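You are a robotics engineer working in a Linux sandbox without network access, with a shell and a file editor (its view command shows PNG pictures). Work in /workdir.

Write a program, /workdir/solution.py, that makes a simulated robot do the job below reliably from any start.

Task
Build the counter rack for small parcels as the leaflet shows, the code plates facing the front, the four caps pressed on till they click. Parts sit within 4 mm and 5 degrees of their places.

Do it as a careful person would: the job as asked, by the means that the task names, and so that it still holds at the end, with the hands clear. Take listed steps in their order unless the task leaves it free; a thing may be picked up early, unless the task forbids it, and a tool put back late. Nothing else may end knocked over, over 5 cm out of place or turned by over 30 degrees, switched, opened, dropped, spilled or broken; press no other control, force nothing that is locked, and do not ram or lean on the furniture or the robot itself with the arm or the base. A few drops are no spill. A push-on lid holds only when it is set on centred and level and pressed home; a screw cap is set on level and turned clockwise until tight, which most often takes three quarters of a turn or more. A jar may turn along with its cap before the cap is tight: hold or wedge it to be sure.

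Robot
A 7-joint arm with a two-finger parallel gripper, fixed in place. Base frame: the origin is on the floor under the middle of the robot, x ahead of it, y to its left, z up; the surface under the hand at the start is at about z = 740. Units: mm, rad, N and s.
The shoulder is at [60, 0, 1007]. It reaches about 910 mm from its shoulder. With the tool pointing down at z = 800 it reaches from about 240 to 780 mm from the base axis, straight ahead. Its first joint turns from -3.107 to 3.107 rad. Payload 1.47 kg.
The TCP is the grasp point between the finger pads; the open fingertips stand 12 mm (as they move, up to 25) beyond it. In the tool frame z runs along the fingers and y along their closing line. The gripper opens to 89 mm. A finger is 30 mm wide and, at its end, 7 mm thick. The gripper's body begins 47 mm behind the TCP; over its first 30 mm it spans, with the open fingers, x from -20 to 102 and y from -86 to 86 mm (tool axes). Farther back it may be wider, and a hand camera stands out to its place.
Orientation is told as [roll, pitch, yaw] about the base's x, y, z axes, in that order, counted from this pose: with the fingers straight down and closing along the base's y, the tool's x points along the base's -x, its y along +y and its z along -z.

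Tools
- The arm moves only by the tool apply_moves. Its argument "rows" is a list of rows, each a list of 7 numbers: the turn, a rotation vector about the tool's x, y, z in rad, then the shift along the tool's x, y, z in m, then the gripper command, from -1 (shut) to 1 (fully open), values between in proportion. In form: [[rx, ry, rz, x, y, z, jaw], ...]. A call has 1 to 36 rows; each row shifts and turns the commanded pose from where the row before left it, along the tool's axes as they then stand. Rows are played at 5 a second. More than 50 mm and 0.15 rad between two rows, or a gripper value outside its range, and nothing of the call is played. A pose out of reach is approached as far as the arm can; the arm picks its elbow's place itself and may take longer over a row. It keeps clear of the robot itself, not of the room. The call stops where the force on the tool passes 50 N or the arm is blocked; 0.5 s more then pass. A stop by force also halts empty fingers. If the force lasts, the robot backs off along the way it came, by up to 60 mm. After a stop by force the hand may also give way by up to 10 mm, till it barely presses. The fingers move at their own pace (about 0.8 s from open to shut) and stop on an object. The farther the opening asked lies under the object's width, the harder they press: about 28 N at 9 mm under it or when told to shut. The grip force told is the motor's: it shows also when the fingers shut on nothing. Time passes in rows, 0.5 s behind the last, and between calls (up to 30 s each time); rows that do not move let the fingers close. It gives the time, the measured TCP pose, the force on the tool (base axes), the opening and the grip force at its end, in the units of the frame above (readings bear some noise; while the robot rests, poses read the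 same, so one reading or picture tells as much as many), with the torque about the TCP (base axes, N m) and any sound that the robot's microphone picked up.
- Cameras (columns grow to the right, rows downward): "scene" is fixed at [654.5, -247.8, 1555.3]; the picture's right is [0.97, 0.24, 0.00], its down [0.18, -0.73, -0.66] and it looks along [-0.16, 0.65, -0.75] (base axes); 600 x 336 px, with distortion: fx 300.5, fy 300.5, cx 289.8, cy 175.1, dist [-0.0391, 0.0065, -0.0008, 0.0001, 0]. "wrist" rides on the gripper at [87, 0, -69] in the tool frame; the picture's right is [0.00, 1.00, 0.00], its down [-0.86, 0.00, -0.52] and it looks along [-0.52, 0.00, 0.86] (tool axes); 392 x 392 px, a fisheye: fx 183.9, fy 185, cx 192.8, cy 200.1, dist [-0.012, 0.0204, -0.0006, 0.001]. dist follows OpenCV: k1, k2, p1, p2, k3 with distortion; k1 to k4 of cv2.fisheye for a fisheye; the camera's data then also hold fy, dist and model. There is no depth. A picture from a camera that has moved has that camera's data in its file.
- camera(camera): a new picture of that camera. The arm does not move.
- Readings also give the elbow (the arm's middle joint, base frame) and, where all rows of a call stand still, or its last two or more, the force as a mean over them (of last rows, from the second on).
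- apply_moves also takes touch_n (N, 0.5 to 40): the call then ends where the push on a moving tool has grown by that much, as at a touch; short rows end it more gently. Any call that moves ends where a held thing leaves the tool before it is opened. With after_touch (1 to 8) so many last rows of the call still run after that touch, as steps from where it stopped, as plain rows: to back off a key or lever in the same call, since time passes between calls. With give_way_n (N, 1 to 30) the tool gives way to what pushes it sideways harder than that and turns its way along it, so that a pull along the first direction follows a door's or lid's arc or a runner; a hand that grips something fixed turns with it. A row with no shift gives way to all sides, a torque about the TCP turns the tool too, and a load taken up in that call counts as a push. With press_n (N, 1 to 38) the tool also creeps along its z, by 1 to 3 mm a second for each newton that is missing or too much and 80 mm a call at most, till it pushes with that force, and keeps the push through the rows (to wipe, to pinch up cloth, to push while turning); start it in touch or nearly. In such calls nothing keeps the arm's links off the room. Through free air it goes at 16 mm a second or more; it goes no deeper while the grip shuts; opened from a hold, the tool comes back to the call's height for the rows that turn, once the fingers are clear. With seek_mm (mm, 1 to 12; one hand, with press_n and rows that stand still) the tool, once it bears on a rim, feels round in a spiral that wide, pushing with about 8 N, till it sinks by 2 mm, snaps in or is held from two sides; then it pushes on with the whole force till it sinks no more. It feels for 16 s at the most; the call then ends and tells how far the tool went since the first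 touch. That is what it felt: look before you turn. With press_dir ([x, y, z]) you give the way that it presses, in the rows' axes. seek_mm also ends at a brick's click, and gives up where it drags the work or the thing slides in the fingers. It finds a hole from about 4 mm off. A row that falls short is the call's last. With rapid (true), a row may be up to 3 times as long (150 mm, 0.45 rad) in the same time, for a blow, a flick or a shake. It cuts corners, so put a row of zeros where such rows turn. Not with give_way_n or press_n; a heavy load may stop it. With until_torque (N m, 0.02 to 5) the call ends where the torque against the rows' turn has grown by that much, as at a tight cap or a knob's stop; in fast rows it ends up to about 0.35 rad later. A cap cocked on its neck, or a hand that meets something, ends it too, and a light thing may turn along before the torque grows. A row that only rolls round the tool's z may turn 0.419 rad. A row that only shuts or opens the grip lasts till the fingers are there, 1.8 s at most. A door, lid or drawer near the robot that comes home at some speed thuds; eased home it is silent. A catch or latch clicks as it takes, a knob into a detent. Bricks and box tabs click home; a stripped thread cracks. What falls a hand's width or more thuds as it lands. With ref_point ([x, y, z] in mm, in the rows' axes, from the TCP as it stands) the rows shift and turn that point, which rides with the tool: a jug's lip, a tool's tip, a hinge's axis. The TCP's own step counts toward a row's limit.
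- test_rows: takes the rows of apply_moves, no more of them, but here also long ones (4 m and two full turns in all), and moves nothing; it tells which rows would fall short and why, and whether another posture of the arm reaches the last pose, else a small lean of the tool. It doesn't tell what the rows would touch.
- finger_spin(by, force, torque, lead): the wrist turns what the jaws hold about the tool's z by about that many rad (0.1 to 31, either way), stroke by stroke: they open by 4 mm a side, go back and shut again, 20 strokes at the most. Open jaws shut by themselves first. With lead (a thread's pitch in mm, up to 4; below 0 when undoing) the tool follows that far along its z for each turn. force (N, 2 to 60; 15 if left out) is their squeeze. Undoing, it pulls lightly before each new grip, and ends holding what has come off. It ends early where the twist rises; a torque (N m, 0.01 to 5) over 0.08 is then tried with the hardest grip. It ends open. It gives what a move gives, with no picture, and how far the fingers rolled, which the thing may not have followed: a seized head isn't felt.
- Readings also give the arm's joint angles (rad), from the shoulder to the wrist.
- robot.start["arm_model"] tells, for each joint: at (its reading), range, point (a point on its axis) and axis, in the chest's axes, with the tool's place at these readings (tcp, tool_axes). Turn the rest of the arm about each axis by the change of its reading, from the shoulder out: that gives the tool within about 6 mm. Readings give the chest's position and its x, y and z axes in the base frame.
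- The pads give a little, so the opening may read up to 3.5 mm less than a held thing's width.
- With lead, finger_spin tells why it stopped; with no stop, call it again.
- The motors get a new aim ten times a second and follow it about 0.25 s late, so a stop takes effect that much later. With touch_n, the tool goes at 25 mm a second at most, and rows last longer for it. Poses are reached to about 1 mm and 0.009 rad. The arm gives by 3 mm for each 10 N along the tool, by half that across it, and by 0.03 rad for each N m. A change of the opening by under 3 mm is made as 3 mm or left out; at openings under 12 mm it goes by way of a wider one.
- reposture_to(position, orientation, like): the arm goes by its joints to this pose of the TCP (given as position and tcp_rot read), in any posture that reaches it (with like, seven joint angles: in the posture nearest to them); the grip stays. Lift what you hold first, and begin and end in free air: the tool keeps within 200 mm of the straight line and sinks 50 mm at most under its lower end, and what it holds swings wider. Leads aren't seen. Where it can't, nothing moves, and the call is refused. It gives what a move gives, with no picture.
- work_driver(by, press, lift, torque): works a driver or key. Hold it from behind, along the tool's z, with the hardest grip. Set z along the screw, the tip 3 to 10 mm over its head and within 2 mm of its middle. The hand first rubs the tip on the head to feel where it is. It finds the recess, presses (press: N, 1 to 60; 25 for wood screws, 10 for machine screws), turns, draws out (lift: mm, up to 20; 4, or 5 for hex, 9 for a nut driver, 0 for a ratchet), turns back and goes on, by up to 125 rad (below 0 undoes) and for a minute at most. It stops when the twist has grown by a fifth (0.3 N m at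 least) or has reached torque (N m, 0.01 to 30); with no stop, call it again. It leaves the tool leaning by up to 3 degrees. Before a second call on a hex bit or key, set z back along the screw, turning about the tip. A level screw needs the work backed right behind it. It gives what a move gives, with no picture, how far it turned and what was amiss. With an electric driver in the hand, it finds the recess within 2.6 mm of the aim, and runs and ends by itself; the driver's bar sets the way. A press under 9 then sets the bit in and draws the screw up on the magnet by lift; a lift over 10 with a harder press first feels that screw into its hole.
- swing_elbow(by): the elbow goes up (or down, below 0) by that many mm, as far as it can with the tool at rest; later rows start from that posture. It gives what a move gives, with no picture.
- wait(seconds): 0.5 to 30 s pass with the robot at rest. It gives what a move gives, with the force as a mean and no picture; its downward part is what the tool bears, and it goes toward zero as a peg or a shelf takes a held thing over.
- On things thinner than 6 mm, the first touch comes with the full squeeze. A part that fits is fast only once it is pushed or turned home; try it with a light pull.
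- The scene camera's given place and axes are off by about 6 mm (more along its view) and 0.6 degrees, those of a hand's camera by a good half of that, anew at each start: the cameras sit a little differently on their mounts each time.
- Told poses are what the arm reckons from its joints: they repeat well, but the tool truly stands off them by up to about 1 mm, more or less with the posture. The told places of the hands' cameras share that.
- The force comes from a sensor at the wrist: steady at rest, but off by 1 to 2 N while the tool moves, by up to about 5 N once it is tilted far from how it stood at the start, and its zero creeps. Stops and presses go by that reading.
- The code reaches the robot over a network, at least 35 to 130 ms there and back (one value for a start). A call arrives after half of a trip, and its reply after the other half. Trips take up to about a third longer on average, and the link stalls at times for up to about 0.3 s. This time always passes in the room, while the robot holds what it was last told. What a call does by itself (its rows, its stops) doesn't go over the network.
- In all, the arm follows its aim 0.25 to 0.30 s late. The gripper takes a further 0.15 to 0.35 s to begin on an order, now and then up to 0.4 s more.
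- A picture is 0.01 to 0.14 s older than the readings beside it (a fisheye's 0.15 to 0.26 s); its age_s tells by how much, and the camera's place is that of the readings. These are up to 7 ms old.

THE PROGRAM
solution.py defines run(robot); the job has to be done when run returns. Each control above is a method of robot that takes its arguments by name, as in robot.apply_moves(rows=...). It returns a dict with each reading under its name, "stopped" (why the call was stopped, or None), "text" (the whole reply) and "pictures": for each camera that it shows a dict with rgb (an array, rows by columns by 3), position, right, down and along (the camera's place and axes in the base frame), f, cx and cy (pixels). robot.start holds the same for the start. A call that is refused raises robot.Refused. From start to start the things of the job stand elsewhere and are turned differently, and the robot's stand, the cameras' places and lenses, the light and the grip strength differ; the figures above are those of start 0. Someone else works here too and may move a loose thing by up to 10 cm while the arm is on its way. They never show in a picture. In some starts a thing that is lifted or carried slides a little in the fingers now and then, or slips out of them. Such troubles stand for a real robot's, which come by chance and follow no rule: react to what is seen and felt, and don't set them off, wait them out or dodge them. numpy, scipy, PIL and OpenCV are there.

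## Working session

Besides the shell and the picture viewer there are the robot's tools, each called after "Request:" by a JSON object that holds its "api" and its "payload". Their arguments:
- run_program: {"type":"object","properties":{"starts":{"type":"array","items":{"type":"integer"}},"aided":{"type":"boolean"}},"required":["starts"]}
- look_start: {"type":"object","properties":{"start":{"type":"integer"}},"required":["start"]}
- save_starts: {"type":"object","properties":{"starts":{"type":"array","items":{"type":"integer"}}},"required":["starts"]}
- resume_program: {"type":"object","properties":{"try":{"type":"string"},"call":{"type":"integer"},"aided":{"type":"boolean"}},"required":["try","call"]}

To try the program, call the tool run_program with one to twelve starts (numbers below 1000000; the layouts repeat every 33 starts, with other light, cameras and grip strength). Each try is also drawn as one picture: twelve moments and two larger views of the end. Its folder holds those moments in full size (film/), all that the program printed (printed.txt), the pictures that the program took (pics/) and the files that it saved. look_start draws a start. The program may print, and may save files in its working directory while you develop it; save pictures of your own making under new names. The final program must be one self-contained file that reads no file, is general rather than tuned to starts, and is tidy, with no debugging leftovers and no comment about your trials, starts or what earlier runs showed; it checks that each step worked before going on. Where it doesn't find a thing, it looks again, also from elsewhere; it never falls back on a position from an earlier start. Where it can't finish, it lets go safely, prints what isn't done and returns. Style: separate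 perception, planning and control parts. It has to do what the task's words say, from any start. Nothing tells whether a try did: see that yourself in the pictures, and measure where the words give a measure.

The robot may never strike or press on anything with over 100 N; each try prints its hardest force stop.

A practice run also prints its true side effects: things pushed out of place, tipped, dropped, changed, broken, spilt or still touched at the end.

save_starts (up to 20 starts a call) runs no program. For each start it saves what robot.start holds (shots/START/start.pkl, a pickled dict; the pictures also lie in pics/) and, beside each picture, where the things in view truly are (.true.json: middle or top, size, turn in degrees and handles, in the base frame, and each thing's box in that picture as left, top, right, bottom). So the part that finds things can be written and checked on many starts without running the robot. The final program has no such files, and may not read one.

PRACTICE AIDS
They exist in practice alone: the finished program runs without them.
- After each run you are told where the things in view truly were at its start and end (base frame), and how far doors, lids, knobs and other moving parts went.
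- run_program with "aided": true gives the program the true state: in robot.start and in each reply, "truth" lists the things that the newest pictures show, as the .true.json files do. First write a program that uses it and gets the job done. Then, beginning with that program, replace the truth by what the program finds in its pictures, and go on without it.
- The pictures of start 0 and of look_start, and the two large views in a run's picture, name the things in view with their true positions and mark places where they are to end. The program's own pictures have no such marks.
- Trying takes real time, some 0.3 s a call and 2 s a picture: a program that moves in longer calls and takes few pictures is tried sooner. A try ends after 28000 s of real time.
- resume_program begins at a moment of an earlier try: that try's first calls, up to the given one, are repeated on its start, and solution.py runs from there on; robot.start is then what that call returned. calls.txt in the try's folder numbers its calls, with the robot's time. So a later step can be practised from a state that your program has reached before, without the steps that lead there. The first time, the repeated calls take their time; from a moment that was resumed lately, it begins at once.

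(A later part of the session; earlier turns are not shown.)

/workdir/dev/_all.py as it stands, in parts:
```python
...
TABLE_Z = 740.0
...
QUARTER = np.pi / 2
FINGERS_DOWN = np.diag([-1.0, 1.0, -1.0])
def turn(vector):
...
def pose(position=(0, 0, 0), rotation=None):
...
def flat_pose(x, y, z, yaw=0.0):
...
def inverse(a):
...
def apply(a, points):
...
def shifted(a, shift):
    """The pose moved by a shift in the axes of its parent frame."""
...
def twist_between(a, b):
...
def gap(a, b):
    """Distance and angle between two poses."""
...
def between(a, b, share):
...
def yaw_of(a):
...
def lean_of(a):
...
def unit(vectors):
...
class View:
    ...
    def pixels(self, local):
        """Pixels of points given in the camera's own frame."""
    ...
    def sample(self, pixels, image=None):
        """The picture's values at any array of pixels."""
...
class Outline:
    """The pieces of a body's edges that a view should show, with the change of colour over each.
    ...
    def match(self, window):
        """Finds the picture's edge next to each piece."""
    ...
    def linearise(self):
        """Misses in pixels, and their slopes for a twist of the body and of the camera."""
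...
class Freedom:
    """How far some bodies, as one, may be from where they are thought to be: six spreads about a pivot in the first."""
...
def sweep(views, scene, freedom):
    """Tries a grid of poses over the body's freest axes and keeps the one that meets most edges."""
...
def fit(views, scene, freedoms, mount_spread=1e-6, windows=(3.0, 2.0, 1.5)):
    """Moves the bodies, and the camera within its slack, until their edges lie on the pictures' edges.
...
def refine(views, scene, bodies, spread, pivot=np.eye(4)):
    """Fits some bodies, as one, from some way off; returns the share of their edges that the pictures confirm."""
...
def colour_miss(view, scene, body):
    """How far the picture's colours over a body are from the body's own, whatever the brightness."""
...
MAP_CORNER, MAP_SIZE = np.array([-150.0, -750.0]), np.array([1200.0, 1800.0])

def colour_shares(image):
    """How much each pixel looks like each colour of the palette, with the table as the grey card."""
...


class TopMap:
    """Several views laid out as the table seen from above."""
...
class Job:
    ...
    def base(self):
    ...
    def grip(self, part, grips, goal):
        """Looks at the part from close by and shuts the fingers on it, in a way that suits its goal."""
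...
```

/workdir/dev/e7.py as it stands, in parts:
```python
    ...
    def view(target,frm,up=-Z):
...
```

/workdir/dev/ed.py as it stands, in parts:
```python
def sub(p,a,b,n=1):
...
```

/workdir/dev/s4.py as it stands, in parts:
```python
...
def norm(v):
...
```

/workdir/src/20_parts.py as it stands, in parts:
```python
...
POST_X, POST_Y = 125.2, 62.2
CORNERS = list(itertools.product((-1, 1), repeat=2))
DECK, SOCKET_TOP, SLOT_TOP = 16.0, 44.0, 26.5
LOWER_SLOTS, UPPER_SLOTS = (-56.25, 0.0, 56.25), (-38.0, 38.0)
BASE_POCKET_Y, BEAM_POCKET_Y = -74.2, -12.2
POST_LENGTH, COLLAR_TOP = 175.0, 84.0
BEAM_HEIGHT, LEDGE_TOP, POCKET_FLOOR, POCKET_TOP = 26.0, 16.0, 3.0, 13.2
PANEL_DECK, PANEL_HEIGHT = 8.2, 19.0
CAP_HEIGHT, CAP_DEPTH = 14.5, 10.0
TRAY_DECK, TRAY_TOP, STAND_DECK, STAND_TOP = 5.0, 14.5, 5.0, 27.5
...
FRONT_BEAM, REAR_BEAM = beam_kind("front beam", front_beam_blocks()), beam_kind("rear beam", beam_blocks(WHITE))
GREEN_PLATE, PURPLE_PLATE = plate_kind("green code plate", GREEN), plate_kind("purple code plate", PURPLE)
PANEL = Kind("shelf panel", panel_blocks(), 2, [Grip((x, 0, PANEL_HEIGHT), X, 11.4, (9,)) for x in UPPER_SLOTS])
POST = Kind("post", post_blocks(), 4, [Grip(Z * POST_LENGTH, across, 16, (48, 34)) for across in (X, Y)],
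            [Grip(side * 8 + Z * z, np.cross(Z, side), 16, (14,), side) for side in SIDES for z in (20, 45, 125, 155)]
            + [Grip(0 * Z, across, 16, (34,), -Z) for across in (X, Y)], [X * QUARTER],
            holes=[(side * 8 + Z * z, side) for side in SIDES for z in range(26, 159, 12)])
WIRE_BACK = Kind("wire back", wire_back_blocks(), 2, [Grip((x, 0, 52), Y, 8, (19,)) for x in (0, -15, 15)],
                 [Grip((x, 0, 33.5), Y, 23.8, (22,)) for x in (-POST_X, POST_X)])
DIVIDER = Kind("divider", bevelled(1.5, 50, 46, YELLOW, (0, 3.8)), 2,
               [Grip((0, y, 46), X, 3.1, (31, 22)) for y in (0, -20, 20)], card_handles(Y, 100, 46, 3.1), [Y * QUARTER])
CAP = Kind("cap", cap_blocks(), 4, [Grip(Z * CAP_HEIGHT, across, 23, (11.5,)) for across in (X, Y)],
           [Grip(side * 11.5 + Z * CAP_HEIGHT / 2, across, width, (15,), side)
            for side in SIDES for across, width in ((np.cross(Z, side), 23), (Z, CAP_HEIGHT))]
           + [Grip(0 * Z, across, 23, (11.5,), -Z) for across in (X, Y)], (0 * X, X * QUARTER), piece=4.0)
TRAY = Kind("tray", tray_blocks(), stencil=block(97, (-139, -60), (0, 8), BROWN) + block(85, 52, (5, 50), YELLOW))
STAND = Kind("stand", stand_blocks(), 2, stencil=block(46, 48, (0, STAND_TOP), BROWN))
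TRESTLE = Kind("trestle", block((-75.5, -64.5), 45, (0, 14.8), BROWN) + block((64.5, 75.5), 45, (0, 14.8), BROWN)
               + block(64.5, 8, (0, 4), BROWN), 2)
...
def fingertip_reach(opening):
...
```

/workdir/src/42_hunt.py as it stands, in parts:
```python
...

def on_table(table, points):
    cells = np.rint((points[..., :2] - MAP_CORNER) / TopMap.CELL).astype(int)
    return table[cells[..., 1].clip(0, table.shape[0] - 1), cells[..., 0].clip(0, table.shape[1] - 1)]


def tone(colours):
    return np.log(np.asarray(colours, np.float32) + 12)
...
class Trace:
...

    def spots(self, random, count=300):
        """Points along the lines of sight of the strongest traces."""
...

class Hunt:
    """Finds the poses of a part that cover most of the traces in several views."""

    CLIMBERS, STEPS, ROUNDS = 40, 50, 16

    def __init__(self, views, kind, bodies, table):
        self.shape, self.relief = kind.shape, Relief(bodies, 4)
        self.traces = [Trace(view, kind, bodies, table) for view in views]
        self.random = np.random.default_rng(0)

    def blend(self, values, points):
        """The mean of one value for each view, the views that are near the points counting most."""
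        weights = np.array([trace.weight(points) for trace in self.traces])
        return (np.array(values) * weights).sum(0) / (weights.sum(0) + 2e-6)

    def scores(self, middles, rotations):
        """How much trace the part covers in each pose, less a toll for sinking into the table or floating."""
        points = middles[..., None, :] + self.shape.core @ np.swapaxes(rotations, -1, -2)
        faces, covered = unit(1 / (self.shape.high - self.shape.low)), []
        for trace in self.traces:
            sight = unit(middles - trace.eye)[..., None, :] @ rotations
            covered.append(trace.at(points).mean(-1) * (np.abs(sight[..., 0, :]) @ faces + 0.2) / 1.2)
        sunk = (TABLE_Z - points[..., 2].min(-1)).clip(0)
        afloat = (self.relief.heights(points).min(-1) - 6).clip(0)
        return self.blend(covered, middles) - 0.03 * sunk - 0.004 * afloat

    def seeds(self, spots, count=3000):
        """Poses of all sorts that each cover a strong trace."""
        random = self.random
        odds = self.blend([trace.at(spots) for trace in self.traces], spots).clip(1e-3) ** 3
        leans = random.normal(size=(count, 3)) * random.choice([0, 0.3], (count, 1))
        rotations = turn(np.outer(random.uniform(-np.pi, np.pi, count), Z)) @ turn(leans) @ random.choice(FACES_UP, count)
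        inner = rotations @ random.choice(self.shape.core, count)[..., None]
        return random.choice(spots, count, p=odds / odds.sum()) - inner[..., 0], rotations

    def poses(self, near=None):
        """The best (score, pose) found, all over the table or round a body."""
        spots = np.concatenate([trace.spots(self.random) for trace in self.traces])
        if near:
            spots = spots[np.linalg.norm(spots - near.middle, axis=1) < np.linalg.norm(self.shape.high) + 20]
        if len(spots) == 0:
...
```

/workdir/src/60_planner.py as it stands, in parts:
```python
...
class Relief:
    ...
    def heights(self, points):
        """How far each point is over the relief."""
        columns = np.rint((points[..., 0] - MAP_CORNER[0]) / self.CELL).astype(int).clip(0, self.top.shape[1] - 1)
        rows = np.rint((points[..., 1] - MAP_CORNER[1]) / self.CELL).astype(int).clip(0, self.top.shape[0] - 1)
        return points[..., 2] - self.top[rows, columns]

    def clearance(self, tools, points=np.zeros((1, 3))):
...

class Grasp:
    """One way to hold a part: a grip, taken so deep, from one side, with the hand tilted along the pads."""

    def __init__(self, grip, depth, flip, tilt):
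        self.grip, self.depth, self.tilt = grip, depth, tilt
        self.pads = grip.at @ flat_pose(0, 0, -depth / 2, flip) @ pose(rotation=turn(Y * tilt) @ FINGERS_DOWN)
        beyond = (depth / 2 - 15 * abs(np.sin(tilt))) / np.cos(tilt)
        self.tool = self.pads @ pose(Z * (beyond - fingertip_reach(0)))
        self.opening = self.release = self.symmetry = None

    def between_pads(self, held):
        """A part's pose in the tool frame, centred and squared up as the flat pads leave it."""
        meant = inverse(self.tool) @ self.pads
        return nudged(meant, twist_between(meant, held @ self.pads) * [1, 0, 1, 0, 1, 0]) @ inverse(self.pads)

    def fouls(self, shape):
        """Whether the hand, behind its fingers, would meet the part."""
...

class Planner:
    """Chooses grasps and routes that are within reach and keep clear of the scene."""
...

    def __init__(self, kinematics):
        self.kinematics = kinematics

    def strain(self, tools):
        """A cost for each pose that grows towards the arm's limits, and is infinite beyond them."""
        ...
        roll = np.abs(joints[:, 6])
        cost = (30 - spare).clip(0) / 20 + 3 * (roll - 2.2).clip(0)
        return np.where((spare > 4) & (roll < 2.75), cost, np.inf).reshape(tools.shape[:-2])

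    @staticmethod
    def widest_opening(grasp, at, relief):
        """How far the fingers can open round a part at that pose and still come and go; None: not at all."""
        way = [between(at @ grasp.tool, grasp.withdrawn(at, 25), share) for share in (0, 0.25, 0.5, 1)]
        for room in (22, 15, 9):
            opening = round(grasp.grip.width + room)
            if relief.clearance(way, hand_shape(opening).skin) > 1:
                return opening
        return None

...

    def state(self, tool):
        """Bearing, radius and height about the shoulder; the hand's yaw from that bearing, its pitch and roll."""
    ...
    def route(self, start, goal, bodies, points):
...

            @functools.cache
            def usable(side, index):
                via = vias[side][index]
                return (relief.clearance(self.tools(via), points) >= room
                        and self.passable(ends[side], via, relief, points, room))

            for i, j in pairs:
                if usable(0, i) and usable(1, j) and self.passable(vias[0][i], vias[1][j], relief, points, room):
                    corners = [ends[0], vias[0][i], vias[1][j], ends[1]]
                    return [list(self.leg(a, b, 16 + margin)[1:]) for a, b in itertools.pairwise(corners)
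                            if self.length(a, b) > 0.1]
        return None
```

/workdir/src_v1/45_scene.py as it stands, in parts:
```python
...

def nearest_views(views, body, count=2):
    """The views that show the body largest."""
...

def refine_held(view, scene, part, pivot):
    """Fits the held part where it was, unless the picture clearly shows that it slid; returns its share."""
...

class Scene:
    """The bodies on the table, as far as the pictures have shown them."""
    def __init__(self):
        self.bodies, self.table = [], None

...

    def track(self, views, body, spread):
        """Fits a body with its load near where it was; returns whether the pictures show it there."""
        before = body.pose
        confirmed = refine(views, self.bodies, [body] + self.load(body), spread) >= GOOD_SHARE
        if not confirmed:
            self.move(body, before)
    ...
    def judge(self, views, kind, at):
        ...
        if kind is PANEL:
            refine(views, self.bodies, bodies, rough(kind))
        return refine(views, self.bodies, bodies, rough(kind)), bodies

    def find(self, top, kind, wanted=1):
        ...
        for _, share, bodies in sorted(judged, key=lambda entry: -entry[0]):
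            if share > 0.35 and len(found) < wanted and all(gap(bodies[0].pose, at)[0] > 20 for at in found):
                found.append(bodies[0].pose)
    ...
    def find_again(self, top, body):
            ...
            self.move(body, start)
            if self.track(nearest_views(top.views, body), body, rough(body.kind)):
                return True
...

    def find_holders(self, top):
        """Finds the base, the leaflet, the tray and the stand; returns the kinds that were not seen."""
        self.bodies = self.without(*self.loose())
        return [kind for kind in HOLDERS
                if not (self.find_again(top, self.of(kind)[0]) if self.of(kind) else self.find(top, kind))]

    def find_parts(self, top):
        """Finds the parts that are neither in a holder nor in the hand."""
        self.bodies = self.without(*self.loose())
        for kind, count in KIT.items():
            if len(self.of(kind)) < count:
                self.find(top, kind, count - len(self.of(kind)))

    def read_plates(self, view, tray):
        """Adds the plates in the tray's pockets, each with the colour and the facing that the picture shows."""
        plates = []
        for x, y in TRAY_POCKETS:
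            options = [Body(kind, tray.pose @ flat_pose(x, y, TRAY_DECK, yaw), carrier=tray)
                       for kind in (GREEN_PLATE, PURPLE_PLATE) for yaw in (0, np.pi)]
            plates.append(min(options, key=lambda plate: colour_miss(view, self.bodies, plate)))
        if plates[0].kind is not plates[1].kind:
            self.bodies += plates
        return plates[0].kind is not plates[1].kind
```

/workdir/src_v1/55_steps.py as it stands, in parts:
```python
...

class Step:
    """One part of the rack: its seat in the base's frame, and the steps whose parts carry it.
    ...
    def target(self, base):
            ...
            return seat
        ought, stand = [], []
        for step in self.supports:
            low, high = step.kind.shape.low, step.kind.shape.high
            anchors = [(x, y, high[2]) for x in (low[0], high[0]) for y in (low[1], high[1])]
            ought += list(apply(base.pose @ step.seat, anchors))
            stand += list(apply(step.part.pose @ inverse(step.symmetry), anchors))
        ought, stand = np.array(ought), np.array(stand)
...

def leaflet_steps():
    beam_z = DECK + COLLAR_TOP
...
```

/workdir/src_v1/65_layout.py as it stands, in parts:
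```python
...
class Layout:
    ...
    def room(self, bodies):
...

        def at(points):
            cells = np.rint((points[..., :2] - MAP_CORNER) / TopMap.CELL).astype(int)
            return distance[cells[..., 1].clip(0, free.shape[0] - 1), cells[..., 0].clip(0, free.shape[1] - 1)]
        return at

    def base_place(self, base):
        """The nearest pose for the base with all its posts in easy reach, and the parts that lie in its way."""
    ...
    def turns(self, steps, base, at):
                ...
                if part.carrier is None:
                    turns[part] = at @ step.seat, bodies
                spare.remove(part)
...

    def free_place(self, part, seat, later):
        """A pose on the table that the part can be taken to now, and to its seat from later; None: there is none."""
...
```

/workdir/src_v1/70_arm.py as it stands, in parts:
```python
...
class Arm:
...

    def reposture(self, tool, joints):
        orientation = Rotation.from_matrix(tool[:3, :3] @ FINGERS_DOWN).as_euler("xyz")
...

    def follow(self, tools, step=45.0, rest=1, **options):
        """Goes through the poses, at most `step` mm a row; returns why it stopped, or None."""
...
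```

View /workdir/dev/b.png

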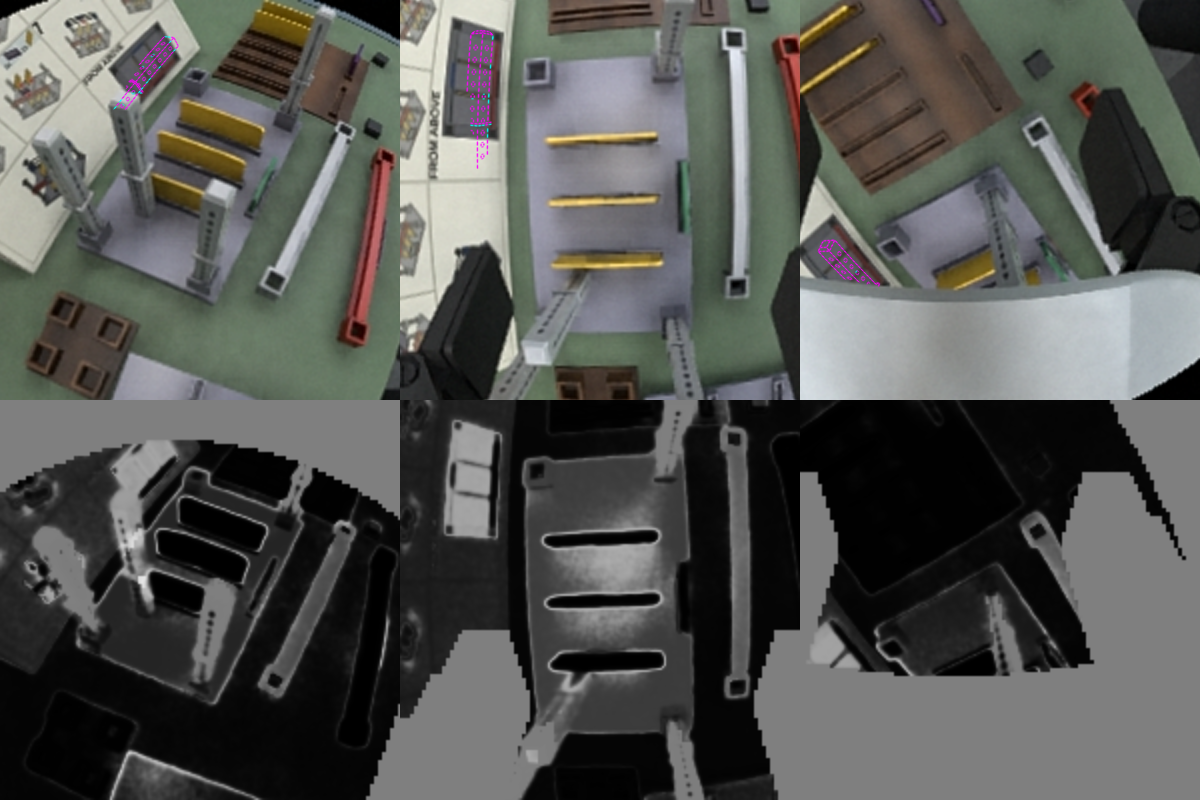

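```bash
cd /workdir; python - <<'E'
import sys;sys.path.insert(0,'/workdir/dev')
from ed import sub
# ---------------- hunt ----------------
s=open('src/42_hunt.py').read()
a=s.index('class Hunt:')
s=s[:a]+'''class Hunt:
    """Finds how a part lies: first by the traces that it covers in several views, then by its edges."""

    SEEDS, CLIMBERS, STEPS, ROUNDS = 4000, 60, 50, 16

    def __init__(self, views, kind, bodies, table):
        self.views, self.kind, self.shape, self.bodies = views, kind, kind.shape, bodies
        self.relief = Relief(bodies, 4)
        self.traces = [Trace(view, kind, bodies, table) for view in views]
        self.levers = 1.5 * np.sqrt((self.shape.core ** 2).mean(0) @ (1 - np.eye(3)))
        self.random = np.random.default_rng(0)

    def blend(self, values, points):
        """The mean of one value for each view, the views that are near the points counting most."""
        weights = np.array([trace.weight(points) for trace in self.traces])
        return (np.array(values) * weights).sum(0) / (weights.sum(0) + 2e-6)

    def scores(self, middles, rotations):
        """How much trace the part covers in each pose, less a toll for sinking into the table or floating."""
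        points = middles[..., None, :] + self.shape.core @ np.swapaxes(rotations, -1, -2)
        faces, covered = unit(1 / (self.shape.high - self.shape.low)), []
        for trace in self.traces:
            sight = unit(middles - trace.eye)[..., None, :] @ rotations
            covered.append(trace.at(points).mean(-1) * (np.abs(sight[..., 0, :]) @ faces + 0.5) / 1.5)
        sunk = (TABLE_Z - points[..., 2].min(-1)).clip(0)
        afloat = (self.relief.heights(points).min(-1) - 6).clip(0)
        return self.blend(covered, middles) - 0.03 * sunk - 0.004 * afloat

    def seeds(self, spots):
        """Poses of all sorts that each cover a strong trace."""
        random, count = self.random, self.SEEDS
        odds = self.blend([trace.at(spots) for trace in self.traces], spots).clip(0.01) ** 2
        leans = random.normal(size=(count, 3)) * random.choice([0, 0.3], (count, 1))
        rotations = turn(np.outer(random.uniform(-np.pi, np.pi, count), Z)) @ turn(leans) @ random.choice(FACES_UP, count)
        inner = rotations @ random.choice(self.shape.core, count)[..., None]
        return random.choice(spots, count, p=odds / odds.sum()) - inner[..., 0], rotations

    def distinct(self, middles, rotations, apart, count):
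        """The best of the poses, such that no two take up nearly the same room."""
        stretch = (rotations * (self.shape.high - self.shape.low) / 2) @ rotations.swapaxes(1, 2)
        marks, order, kept = np.c_[middles, stretch.reshape(-1, 9)], np.argsort(-self.scores(middles, rotations)), []
        while len(order) and len(kept) < count:
            kept.append(order[0])
            order = order[np.linalg.norm(marks[order] - marks[order[0]], axis=1) > apart]
        return middles[kept], rotations[kept]

    def climb(self, middles, rotations):
        """Betters each pose by random steps that grow ever smaller."""
        rows = np.arange(len(middles))
        for spread in np.geomspace(10, 0.6, self.ROUNDS):
            steps = self.random.normal(size=(len(rows), self.STEPS, 6)) * spread
            steps *= self.random.random(steps.shape) < 0.45
            steps[:, 0] = 0
            moved = middles[:, None] + (rotations[:, None] @ steps[..., :3, None])[..., 0]
            turned = rotations[:, None] @ turn((steps[..., 3:] / self.levers).reshape(-1, 3)).reshape(len(rows), -1, 3, 3)
            best = self.scores(moved, turned).argmax(1)
            middles, rotations = moved[rows, best], turned[rows, best]
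        return middles, rotations

    def judge(self, middle, rotation, spread):
        """The merit of a pose and the part in it, once it is fitted to the edges."""
        part = Body(self.kind, pose(middle, rotation) @ pose(-self.shape.middle))
        views = nearest_views(self.views, part, 4)
        freedom = Freedom([part], np.r_[1, 1, 1, 1 / self.levers] * spread, pose(self.shape.middle))
        sweep(views, self.bodies, freedom)
        share = fit(views, self.bodies, [freedom], windows=(4.0, 2.5, 1.5))[0]
        return share + self.scores(part.middle, part.pose[:3, :3]), part

    def parts(self, around, radius, count):
        """The likeliest (merit, part) within a radius of a point, the best first."""
        spots = np.concatenate([trace.spots(self.random, around, radius) for trace in self.traces])
        if len(spots) == 0:
            return []
        size = np.linalg.norm(self.shape.high - self.shape.low)
        climbed = self.climb(*self.distinct(*self.seeds(spots), size / 6, self.CLIMBERS))
        judged = []
        for middle, rotation in zip(*self.distinct(*climbed, size / 10, count)):
            judged += [self.judge(middle, start, 2.0) for start in (rotation, levelled(rotation))]
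        return sorted(judged, key=lambda entry: -entry[0])

    def right_way_round(self, part):
        """The merit and the part, turned over or end for end if that suits the pictures better."""
        rotation, judged = part.pose[:3, :3], []
        for vector in (0 * X, X, Y, Z)[:2 if len(self.kind.symmetries) > 1 else 4]:
            merit, turned = self.judge(part.middle, rotation @ turn(vector * np.pi), 0.8)
            misses = [colour_miss(view, self.bodies, turned) for view in nearest_views(self.views, turned, 4)]
            judged.append((merit - np.mean(np.minimum(misses, 1)), merit, turned))
        return max(judged, key=lambda entry: entry[0])[1:]
'''
a=s.index('    def spots(');b=s.index('class Hunt:')
s=s[:a]+'''    def spots(self, random, around, radius):
        """Points near a place, along the lines of sight of the stronger traces."""
        trace, depth = self.view.sample(self.pixels, self.layers).reshape(-1, 2).T
        rays, reach = self.view.rays(self.pixels.reshape(-1, 2)[trace > 0.15]), depth[trace > 0.15, None] - np.geomspace(2, 220, 30)
        spots = (self.eye + rays[:, None] * reach[..., None]).reshape(-1, 3)
        return random.permutation(spots[np.linalg.norm((spots - around)[:, :2], axis=1) < radius])[:10000]


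'''+s[b:]
s=s.replace('''def tone(colours):''','''def levelled(rotation):
    """The nearest rotation with one face straight up."""
    axis = np.abs(rotation[2]).argmax()
    up = rotation[:, axis] * np.sign(rotation[2, axis])
    return turn(unit(np.cross(up, Z)) * np.arccos(min(up[2], 1))) @ rotation


def tone(colours):''')
open('src/42_hunt.py','w').write(s)

# ---------------- scene ----------------
s=open('src/45_scene.py').read()
a=s.index('SLID = ');b=s.index('def nearest_views')
s=s[:a]+'''SLID = (0.8, 0.3, 1.2, 0.003, 0.025, 0.003)
GOOD_SHARE = 0.36


def play(body):
    """The spread and the pivot of a thing that was last seen from afar: it stays on what bears it."""
    if body.carrier:
        return IN_SLOT, np.eye(4)
    yaw = yaw_of(body.pose) if abs(body.pose[2, 0]) < 0.7 else yaw_of(body.pose @ flat_pose(0, 0, 0, QUARTER))
    pivot = inverse(body.pose) @ flat_pose(*body.middle, yaw)
    radius = np.linalg.norm(apply(inverse(pivot), body.shape.corners)[..., :2], axis=-1).max()
    if body.kind is PANEL:
        return (4.0, 4.0, 5.0, 0.06, 0.06, 0.025), pivot
    return (4.0, 4.0, 0.2, 0.001, 0.001, np.clip(5 / radius, 0.025, 0.3)), pivot


'''+s[b:]
a=s.index('def refine_held');b=s.index('class Scene:')
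s=s[:a]+'''def telling_share(view, scene, part, way):
    """The share of a held part's edges that the picture confirms, among those that a slide that way would move."""
    outline = Outline(view, part, scene)
    if not len(outline):
        return 0.0
    outline.match(1.5)
    motion = np.abs(outline.linearise()[1][:, :3] @ (way @ part.pose[:3, :3]))
    weight = outline.weight * np.minimum(motion / 0.5, 1) ** 2
    return (weight * outline.strength * np.exp(-(outline.offset / 0.9) ** 2)).sum() / (weight.sum() + 0.1)


def bite_of(part, grasp, down):
    """How far a held part can slide down before it leaves the fingertips."""
    tips = np.array([(x, 0, fingertip_reach(grasp.grip.width)) for x in (-15, 15)])
    return (tips @ down).max() - (apply(part.pose, part.shape.corners) @ down).min()


def refine_held(view, scene, part, grasp):
    """Fits the held part where it was, unless the picture clearly shows that it slid; returns how far it slid."""
    before, down = part.pose, unit(-view.tool[2, :3] * [1, 0, 1])
    slid = twist_between(np.eye(4), before @ grasp.tool)[:3] @ down
    slides = np.arange(min(0.0, 1.5 - slid), min(bite_of(part, grasp, down), 48), 3.0)
    fits = []
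    for slide, spread, handicap in [(0.0, GRIPPED, 0.0)] + [(slide, SLID, 0.17) for slide in slides]:
        part.pose = shifted(before, down * slide)
        refine([view], scene, [part], spread, grasp.pads)
        fits.append((telling_share(view, scene, part, down) - handicap, part.pose))
        if fits[0][0] > 0.5:
            break
    part.pose = max(fits, key=lambda entry: entry[0])[1]
    return ((part.pose - before) @ grasp.pads)[:3, 3] @ down


'''+s[b:]
s=s.replace('''    def track(self, views, body, spread):
        """Fits a body with its load near where it was; returns whether the pictures show it there."""
        before = body.pose
        confirmed = refine(views, self.bodies, [body] + self.load(body), spread) >= GOOD_SHARE
''','''    def track(self, views, body, spread=None):
        """Fits a body with its load near where it was; returns whether the pictures show it there."""
        before, (usual, pivot) = body.pose, play(body)
        confirmed = refine(views, self.bodies, [body] + self.load(body), spread or usual, pivot) >= GOOD_SHARE
''').replace('''            refine(views, self.bodies, bodies, rough(kind))
        return refine(views, self.bodies, bodies, rough(kind)), bodies''','''            refine(views, self.bodies, bodies, *play(body))
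        return refine(views, self.bodies, bodies, *play(body)), bodies''').replace('body), body, rough(body.kind)):','body), body):')
a=s.index('    def find_holders(');b=s.index('    def read_plates(')
s=s[:a]+'''    def find_holders(self, top):
        """Finds the base, the leaflet, the tray and the stand; returns the kinds that were not seen."""
        return [kind for kind in HOLDERS
                if not (self.find_again(top, self.of(kind)[0]) if self.of(kind) else self.find(top, kind))]

    def missing(self):
        """One entry for each part of the kit whose place is not known."""
        return [kind for kind, count in KIT.items() for _ in range(count - len(self.of(kind)))]

    def find_parts(self, top):
        """Finds the parts that stand on the table as they came."""
        for kind in dict.fromkeys(self.missing()):
            self.find(top, kind, self.missing().count(kind))

    def lose(self, part, place=None):
        """Forgets a part but for the place near which to look for it."""
        self.bodies.remove(part)
        self.last_seen[part.kind] = part.middle if place is None else place

    def confirm_loose(self, top):
        """Forgets the loose parts that are no longer where they were, and adds the panel's trestle once it is bare."""
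        for part in self.loose():
            before = part.pose
            if not self.track(nearest_views(top.views, part), part):
                self.lose(part)
            elif gap(before, part.pose)[0] < 2:
                part.pose = before
        if not self.of(TRESTLE):
            self.find(top, TRESTLE)

'''+s[b:]
s=s.replace('self.bodies, self.table = [], None','self.bodies, self.table, self.last_seen = [], None, {}')
s=s.replace('if share > 0.35 and len(found)','if share >= GOOD_SHARE and len(found)')
open('src/45_scene.py','w').write(s)

# ---------------- steps ----------------
s=open('src/55_steps.py').read()
a=s.index('class Step:');b=s.index('        ought, stand = [], []')
s=s[:a]+'''class Place:
    """Where a part can sit: a seat in a holder's frame, or on the bare table if there is no holder.

    `entry` is how far above its seat the part first meets what guides it; `supports` are places whose parts carry it.
    """

    def __init__(self, kind, holder, seat, entry=0.0, supports=()):
        self.kind, self.holder, self.seat, self.entry, self.supports = kind, holder, seat, entry, supports
        self.part, self.symmetry = None, np.eye(4)

    @property
    def target(self):
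        """The seat in the base frame, carried along with its supports as they truly stand."""
        seat = self.holder.pose @ self.seat if self.holder else self.seat
        if not self.supports:
            return seat
'''+s[b:]
s=s.replace('''        for step in self.supports:
            low, high = step.kind.shape.low, step.kind.shape.high''','''        for support in self.supports:
            low, high = support.kind.shape.low, support.kind.shape.high''').replace('apply(base.pose @ step.seat, anchors)','apply(self.holder.pose @ support.seat, anchors)').replace('apply(step.part.pose @ inverse(step.symmetry), anchors)','apply(support.part.pose @ inverse(support.symmetry), anchors)')
a=s.index('def leaflet_steps')
s=s[:a]+'''    def nearest_symmetry(self, part):
        return min(self.kind.symmetries, key=lambda symmetry: gap(self.target @ symmetry, part.pose)[1])

    def holds(self, part):
        """Whether the part sits here."""
        distance, angle = gap(self.target @ self.nearest_symmetry(part), part.pose)
        return distance < 5.5 and angle < 0.09


def leaflet_steps(base):
    """The places of the rack's parts in the order of the leaflet."""
    def step(kind, position, entry, supports=(), yaw=0.0):
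        return Place(kind, base, flat_pose(*position, yaw), entry, supports)

    beam_z = DECK + COLLAR_TOP
    shelf_z, top_z = beam_z + LEDGE_TOP, DECK + POST_LENGTH
    lower = [step(GREEN_PLATE, (0, BASE_POCKET_Y, DECK), 10)]
    lower += [step(DIVIDER, (x, 0, DECK), SLOT_TOP - DECK) for x in LOWER_SLOTS]
    posts = {(i, j): step(POST, (i * POST_X, j * POST_Y, DECK), SOCKET_TOP - DECK) for i, j in CORNERS}
    front_posts, rear_posts = ([posts[i, j] for i in (-1, 1)] for j in (-1, 1))
    front = step(FRONT_BEAM, (0, -POST_Y, beam_z), top_z - beam_z, front_posts)
    rear = step(REAR_BEAM, (0, POST_Y, beam_z), top_z - beam_z, rear_posts, np.pi)
    panel = step(PANEL, (0, 0, shelf_z), BEAM_HEIGHT - LEDGE_TOP, [front, rear])
    upper = [step(PURPLE_PLATE, (0, BEAM_POCKET_Y - POST_Y, beam_z + POCKET_FLOOR), POCKET_TOP - POCKET_FLOOR, [front])]
    upper += [step(DIVIDER, (x, 0, shelf_z + PANEL_DECK), PANEL_HEIGHT - PANEL_DECK, [panel]) for x in UPPER_SLOTS]
    back = step(WIRE_BACK, (0, POST_Y, beam_z + BEAM_HEIGHT), top_z - beam_z - BEAM_HEIGHT, rear_posts)
    caps = [step(CAP, (i * POST_X, j * POST_Y, top_z - CAP_DEPTH), CAP_DEPTH, [posts[i, j]]) for i, j in CORNERS]
    return [*lower, *posts.values(), rear, front, panel, *upper, back, *caps]
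'''
open('src/55_steps.py','w').write(s)

# ---------------- planner ----------------
s=open('src/60_planner.py').read()
a=s.index('class Grasp:');b=s.index('    def between_pads(')
s=s[:a]+'''class Grasp:
    """One way to hold a part: a grip, taken so deep, from one side, with the hand tilted along the pads."""

    PAD = np.stack(np.meshgrid(np.linspace(-15, 15, 31), [0], np.arange(0.0, -70, -1)), -1).reshape(-1, 3)

    def __init__(self, grip, depth, flip, tilt):
        self.grip, self.depth, self.tilt = grip, depth, tilt
        slant, frame = turn(Y * tilt) @ FINGERS_DOWN, grip.at @ flat_pose(0, 0, 0, flip)
        tip = 15 * abs(np.sin(tilt)) - depth
        pad = self.PAD @ slant.T + Z * tip
        bite = pad[pad[:, 2] <= 0].mean(0)
        self.pads = frame @ pose(Z * bite[2], slant)
        self.tool = frame @ pose((-bite[0], 0, tip), slant) @ pose(-Z * fingertip_reach(grip.width))
        self.opening = self.release = self.place = self.symmetry = None

'''+s[b:]
a=s.index('class Planner:');b=s.index('    def __init__(self, kinematics):')
s=s[:a]+'''@functools.cache
def grasps_at(grip, shape):
    grasps = (Grasp(grip, depth, flip, tilt) for depth in grip.depths for flip in (0, np.pi)
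              for tilt in np.radians(range(-60, 61, 10)))
    return [grasp for grasp in grasps if not grasp.fouls(shape)]


class Transfer:
    """The cheapest chain of grasps that takes a part to a goal, by way of places to rest it if need be.

    Each grasp has a cost at each pose of the part; reach and room are tested only where a chain counts on them.
    """

    STEEPEST, PER_MOVE, MOST_MOVES = np.radians(66), 3.0, 5

    def __init__(self, planner, part, grips, goal, rests, bodies):
        self.planner, self.part = planner, part
        others = [body for body in bodies if body is not part]
        self.tight, self.wide = Relief(others, 2), Relief(others, 8)
        self.grasps = [grasp for grip in grips for grasp in grasps_at(grip, part.shape)]
        self.stops = [(None, None)] + [(place, symmetry) for place in (goal, *rests) for symmetry in part.kind.symmetries]
        self.poses = np.array([part.pose] + [place.target @ symmetry for place, symmetry in self.stops[1:]])
        self.goals = np.array([place is goal for place, _ in self.stops])
        self.own = np.array([abs(g.tilt) + (g.grip.depths[0] - g.depth) / 10 + (g.grip not in part.kind.grips)
                             + np.linalg.norm(g.grip.at[:2, 3]) / 30 for g in self.grasps]) + self.PER_MOVE
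        tools = self.poses[:, None] @ np.array([grasp.tool for grasp in self.grasps])
        slant = np.arccos(np.clip(-tools[..., 2, 2], -1, 1))
        self.costs = np.where(slant < self.STEEPEST, slant + 4 * (slant - 0.8).clip(0), np.inf)
        for failed in planner.failures:
            self.costs[0] += [2.0 * (np.dot(gap(failed, tool), (1 / 15, 3)) < 1) for tool in tools[0]]
        self.reach_tested, self.openings = set(), {}

    def chain(self):
        """The cost and the (stop, grasp, next stop) of each move of the cheapest chain, as far as is known."""
        left, choices = np.where(self.goals, 0.0, np.inf), []
        for _ in range(self.MOST_MOVES):
            onward = self.costs[1:] + left[1:, None]
            total = self.costs + self.own + onward.min(0)
            choices.append((total.argmin(1), 1 + onward.argmin(0)))
            left = np.where(self.goals, 0.0, total.min(1))
        stop, moves = 0, []
        for grasps, stops in reversed(choices):
            if np.isfinite(left[0]) and not self.goals[stop]:
                moves.append((stop, grasps[stop], stops[grasps[stop]]))
                stop = moves[-1][2]
        return left[0], moves

    def test_reach(self, stop):
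        at, usable = self.poses[stop], np.flatnonzero(np.isfinite(self.costs[stop]))
        lifted = shifted(at, Z * self.planner.rise(self.part.shape, at, self.wide))
        self.costs[stop, usable] += self.planner.strain([[at @ g.tool, lifted @ g.tool, g.withdrawn(at, Planner.HOVER)]
                                                         for g in (self.grasps[i] for i in usable)]).max(1)
        self.reach_tested.add(stop)

    def test_room(self, stop, index):
        """Finds how far the fingers can open round the part and still come and go."""
        grasp, at = self.grasps[index], self.poses[stop]
        way = [between(at @ grasp.tool, grasp.withdrawn(at, 25), share) for share in (0, 0.25, 0.5, 1)]
        openings = (round(grasp.grip.width + room) for room in (22, 15, 9))
        opening = next((width for width in openings if self.tight.clearance(way, hand_shape(width).skin) > 0.5), None)
        self.costs[stop, index] += (22 + grasp.grip.width - opening) / 20 if opening else np.inf
        self.openings[stop, index] = opening

    def solve(self):
        """The chain's cost and its first grasp, with the place that it leads to; no grasp if there is no chain."""
        while True:
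            cost, moves = self.chain()
            uses = [(stop, index) for first, index, second in moves for stop in (first, second)]
            unreached = [stop for stop, _ in uses if stop not in self.reach_tested]
            untested = [use for use in uses if use not in self.openings]
            if unreached:
                self.test_reach(unreached[0])
            elif untested:
                self.test_room(*untested[0])
            elif not moves:
                return np.inf, None
            else:
                grasp = copy.copy(self.grasps[moves[0][1]])
                grasp.opening, grasp.release = (self.openings[use] for use in uses[:2])
                grasp.place, grasp.symmetry = self.stops[moves[0][2]]
                return cost, grasp


class Planner:
    """Chooses grasps and routes that are within reach and keep clear of the scene."""

    HOVER = 45.0

'''+s[b:]
s=s.replace('''        self.kinematics = kinematics

    def strain''','''        self.kinematics, self.failures = kinematics, []

    def strain''').replace('cost = (30 - spare).clip(0) / 20 + 3 * (roll - 2.2).clip(0)','cost = (30 - spare).clip(0) / 20 + 0.1 * roll + 3 * (roll - 2.2).clip(0)')
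a=s.index('    @staticmethod\n    def widest_opening');b=s.index('    def state(self, tool):')
s=s[:a]+'''    @staticmethod
    def rise(shape, at, relief):
        """How far over that pose a shape is clear of everything."""
        return max(14.0, 6 - relief.clearance(at, shape.skin))

    def grasp(self, part, grips, goal, bodies, rests=()):
        return Transfer(self, part, grips, goal, rests, bodies).solve()

'''+s[b:]
open('src/60_planner.py','w').write(s)

# ---------------- layout ----------------
s=open('src/65_layout.py').read()
s=s.replace('''
        def at(points):
            cells = np.rint((points[..., :2] - MAP_CORNER) / TopMap.CELL).astype(int)
            return distance[cells[..., 1].clip(0, free.shape[0] - 1), cells[..., 0].clip(0, free.shape[1] - 1)]
        return at
''','''        return functools.partial(map_at, distance)
''')
s=s.replace('turns[part] = at @ step.seat, bodies','turns[part] = Place(step.kind, None, at @ step.seat), bodies')
a=s.index('    def free_place(')
s=s[:a]+'''    def table_places(self, part, bodies, count=14):
        """Roomy places on the table in easy reach, for each way in which the part can lie."""
        room = self.room([body for body in bodies if body is not part])
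        spots = np.stack(np.meshgrid(*(np.arange(low, low + size, 20) for low, size in zip(MAP_CORNER, MAP_SIZE)), [0]), -1)
        spots = spots.reshape(-1, 3)
        spots = spots[(room(spots) > 25) & (self.radii(spots) > 300) & (self.radii(spots) < 700)]
        remote = np.linalg.norm((spots - part.middle)[:, :2], axis=1) / 20 + np.abs(self.radii(spots) - 480) / 10
        places = []
        for lie in part.kind.lies:
            options, chosen = [], []
            for rotation in turn(np.outer(np.arange(12) * np.pi / 6, Z)) @ lie:
                points = (part.shape.skin - part.shape.middle) @ rotation.T
                spare = room(spots[:, None] + points[::3]).min(1)
                options += [(cost, pose(spot + Z * (TABLE_Z - points[:, 2].min()), rotation))
                            for cost, spot in zip((remote - np.minimum(spare, 60))[spare > 14], spots[spare > 14])]
            for _, at in sorted(options, key=lambda option: option[0]):
                if len(chosen) < count and all(np.dot(gap(at, other), (1 / 70, 1.5)) > 1 for other in chosen):
                    chosen.append(at)
            places += [Place(part.kind, None, at @ pose(-part.shape.middle)) for at in chosen]
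        return places

    def holder_places(self, part):
        """The free slots, pockets and sockets that take the part; a divider can also stand on either end."""
        tray, stand, depth = self.scene.of(TRAY)[0], self.scene.of(STAND)[0], TRAY_TOP - TRAY_DECK
        places = []
        if part.kind is DIVIDER:
            stances = [np.eye(4)] + [pose((0, 23 * side, 50), turn(X * QUARTER * side)) for side in (-1, 1)]
            places = [Place(DIVIDER, tray, seat @ stance, depth) for _, seat in CONTENTS[TRAY] for stance in stances]
        elif part.kind is POST:
            places = [Place(POST, stand, seat, STAND_TOP - STAND_DECK) for _, seat in CONTENTS[STAND]]
        elif part.kind in (GREEN_PLATE, PURPLE_PLATE):
            places = [Place(part.kind, tray, flat_pose(x, y, TRAY_DECK, yaw), depth)
                      for x, y in TRAY_POCKETS for yaw in (0, np.pi)]
        relief = Relief([body for body in self.scene.without(part) if body.kind in KIT], 4)
        return [place for place in places if relief.clearance(place.target, part.shape.skin) > 0]

    def rests(self, part):
        return self.holder_places(part) + self.table_places(part, self.scene.bodies)

    def free_place(self, part, seat, later):
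        """A place on the table that the part can be taken to now, and to its seat from later; None: there is none."""
        others = [body for body in later if body is not part]
        for place in self.table_places(part, others + self.scene.bodies, 20):
            if (lean_of(place.seat) < 0.1 and not self.awkward(Body(part.kind, place.seat), seat, others)
                    and self.planner.grasp(part, part.kind.grips + part.kind.handles, place, self.scene.bodies)[1]):
                return place
        return None
'''
open('src/65_layout.py','w').write(s)
sub('42','''def on_table(table, points):
    cells = np.rint((points[..., :2] - MAP_CORNER) / TopMap.CELL).astype(int)
    return table[cells[..., 1].clip(0, table.shape[0] - 1), cells[..., 0].clip(0, table.shape[1] - 1)]


''','')
sub('42','on_table(table,','map_at(table,')
sub('40','''def colour_shares(image):''','''def map_at(cells, points):
    """The values that a map of the whole area, of any fineness, has under the points."""
    rows, columns = cells.shape
    steps = np.rint((points[..., :2] - MAP_CORNER) * (columns / MAP_SIZE[0])).astype(int)
    return cells[steps[..., 1].clip(0, rows - 1), steps[..., 0].clip(0, columns - 1)]


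def colour_shares(image):''')
sub('60','''        columns = np.rint((points[..., 0] - MAP_CORNER[0]) / self.CELL).astype(int).clip(0, self.top.shape[1] - 1)
        rows = np.rint((points[..., 1] - MAP_CORNER[1]) / self.CELL).astype(int).clip(0, self.top.shape[0] - 1)
        return points[..., 2] - self.top[rows, columns]
''','''        return points[..., 2] - map_at(self.top, points)
''')
s=open('src/70_arm.py').read()
a=s.index('    def reposture(');b=s.index('    def follow(')
s=s[:a]+'''    def raise_elbow(self):
        """Brings the elbow back up once it has swung far to one side."""
        if abs(self.reading["joint angles"][2]) > 1.0:
            self.note(self.robot.swing_elbow(by=200))
            self.aim = self.tool

'''+s[b:]
open('src/70_arm.py','w').write(s)
E
```

```text
(no output)
```

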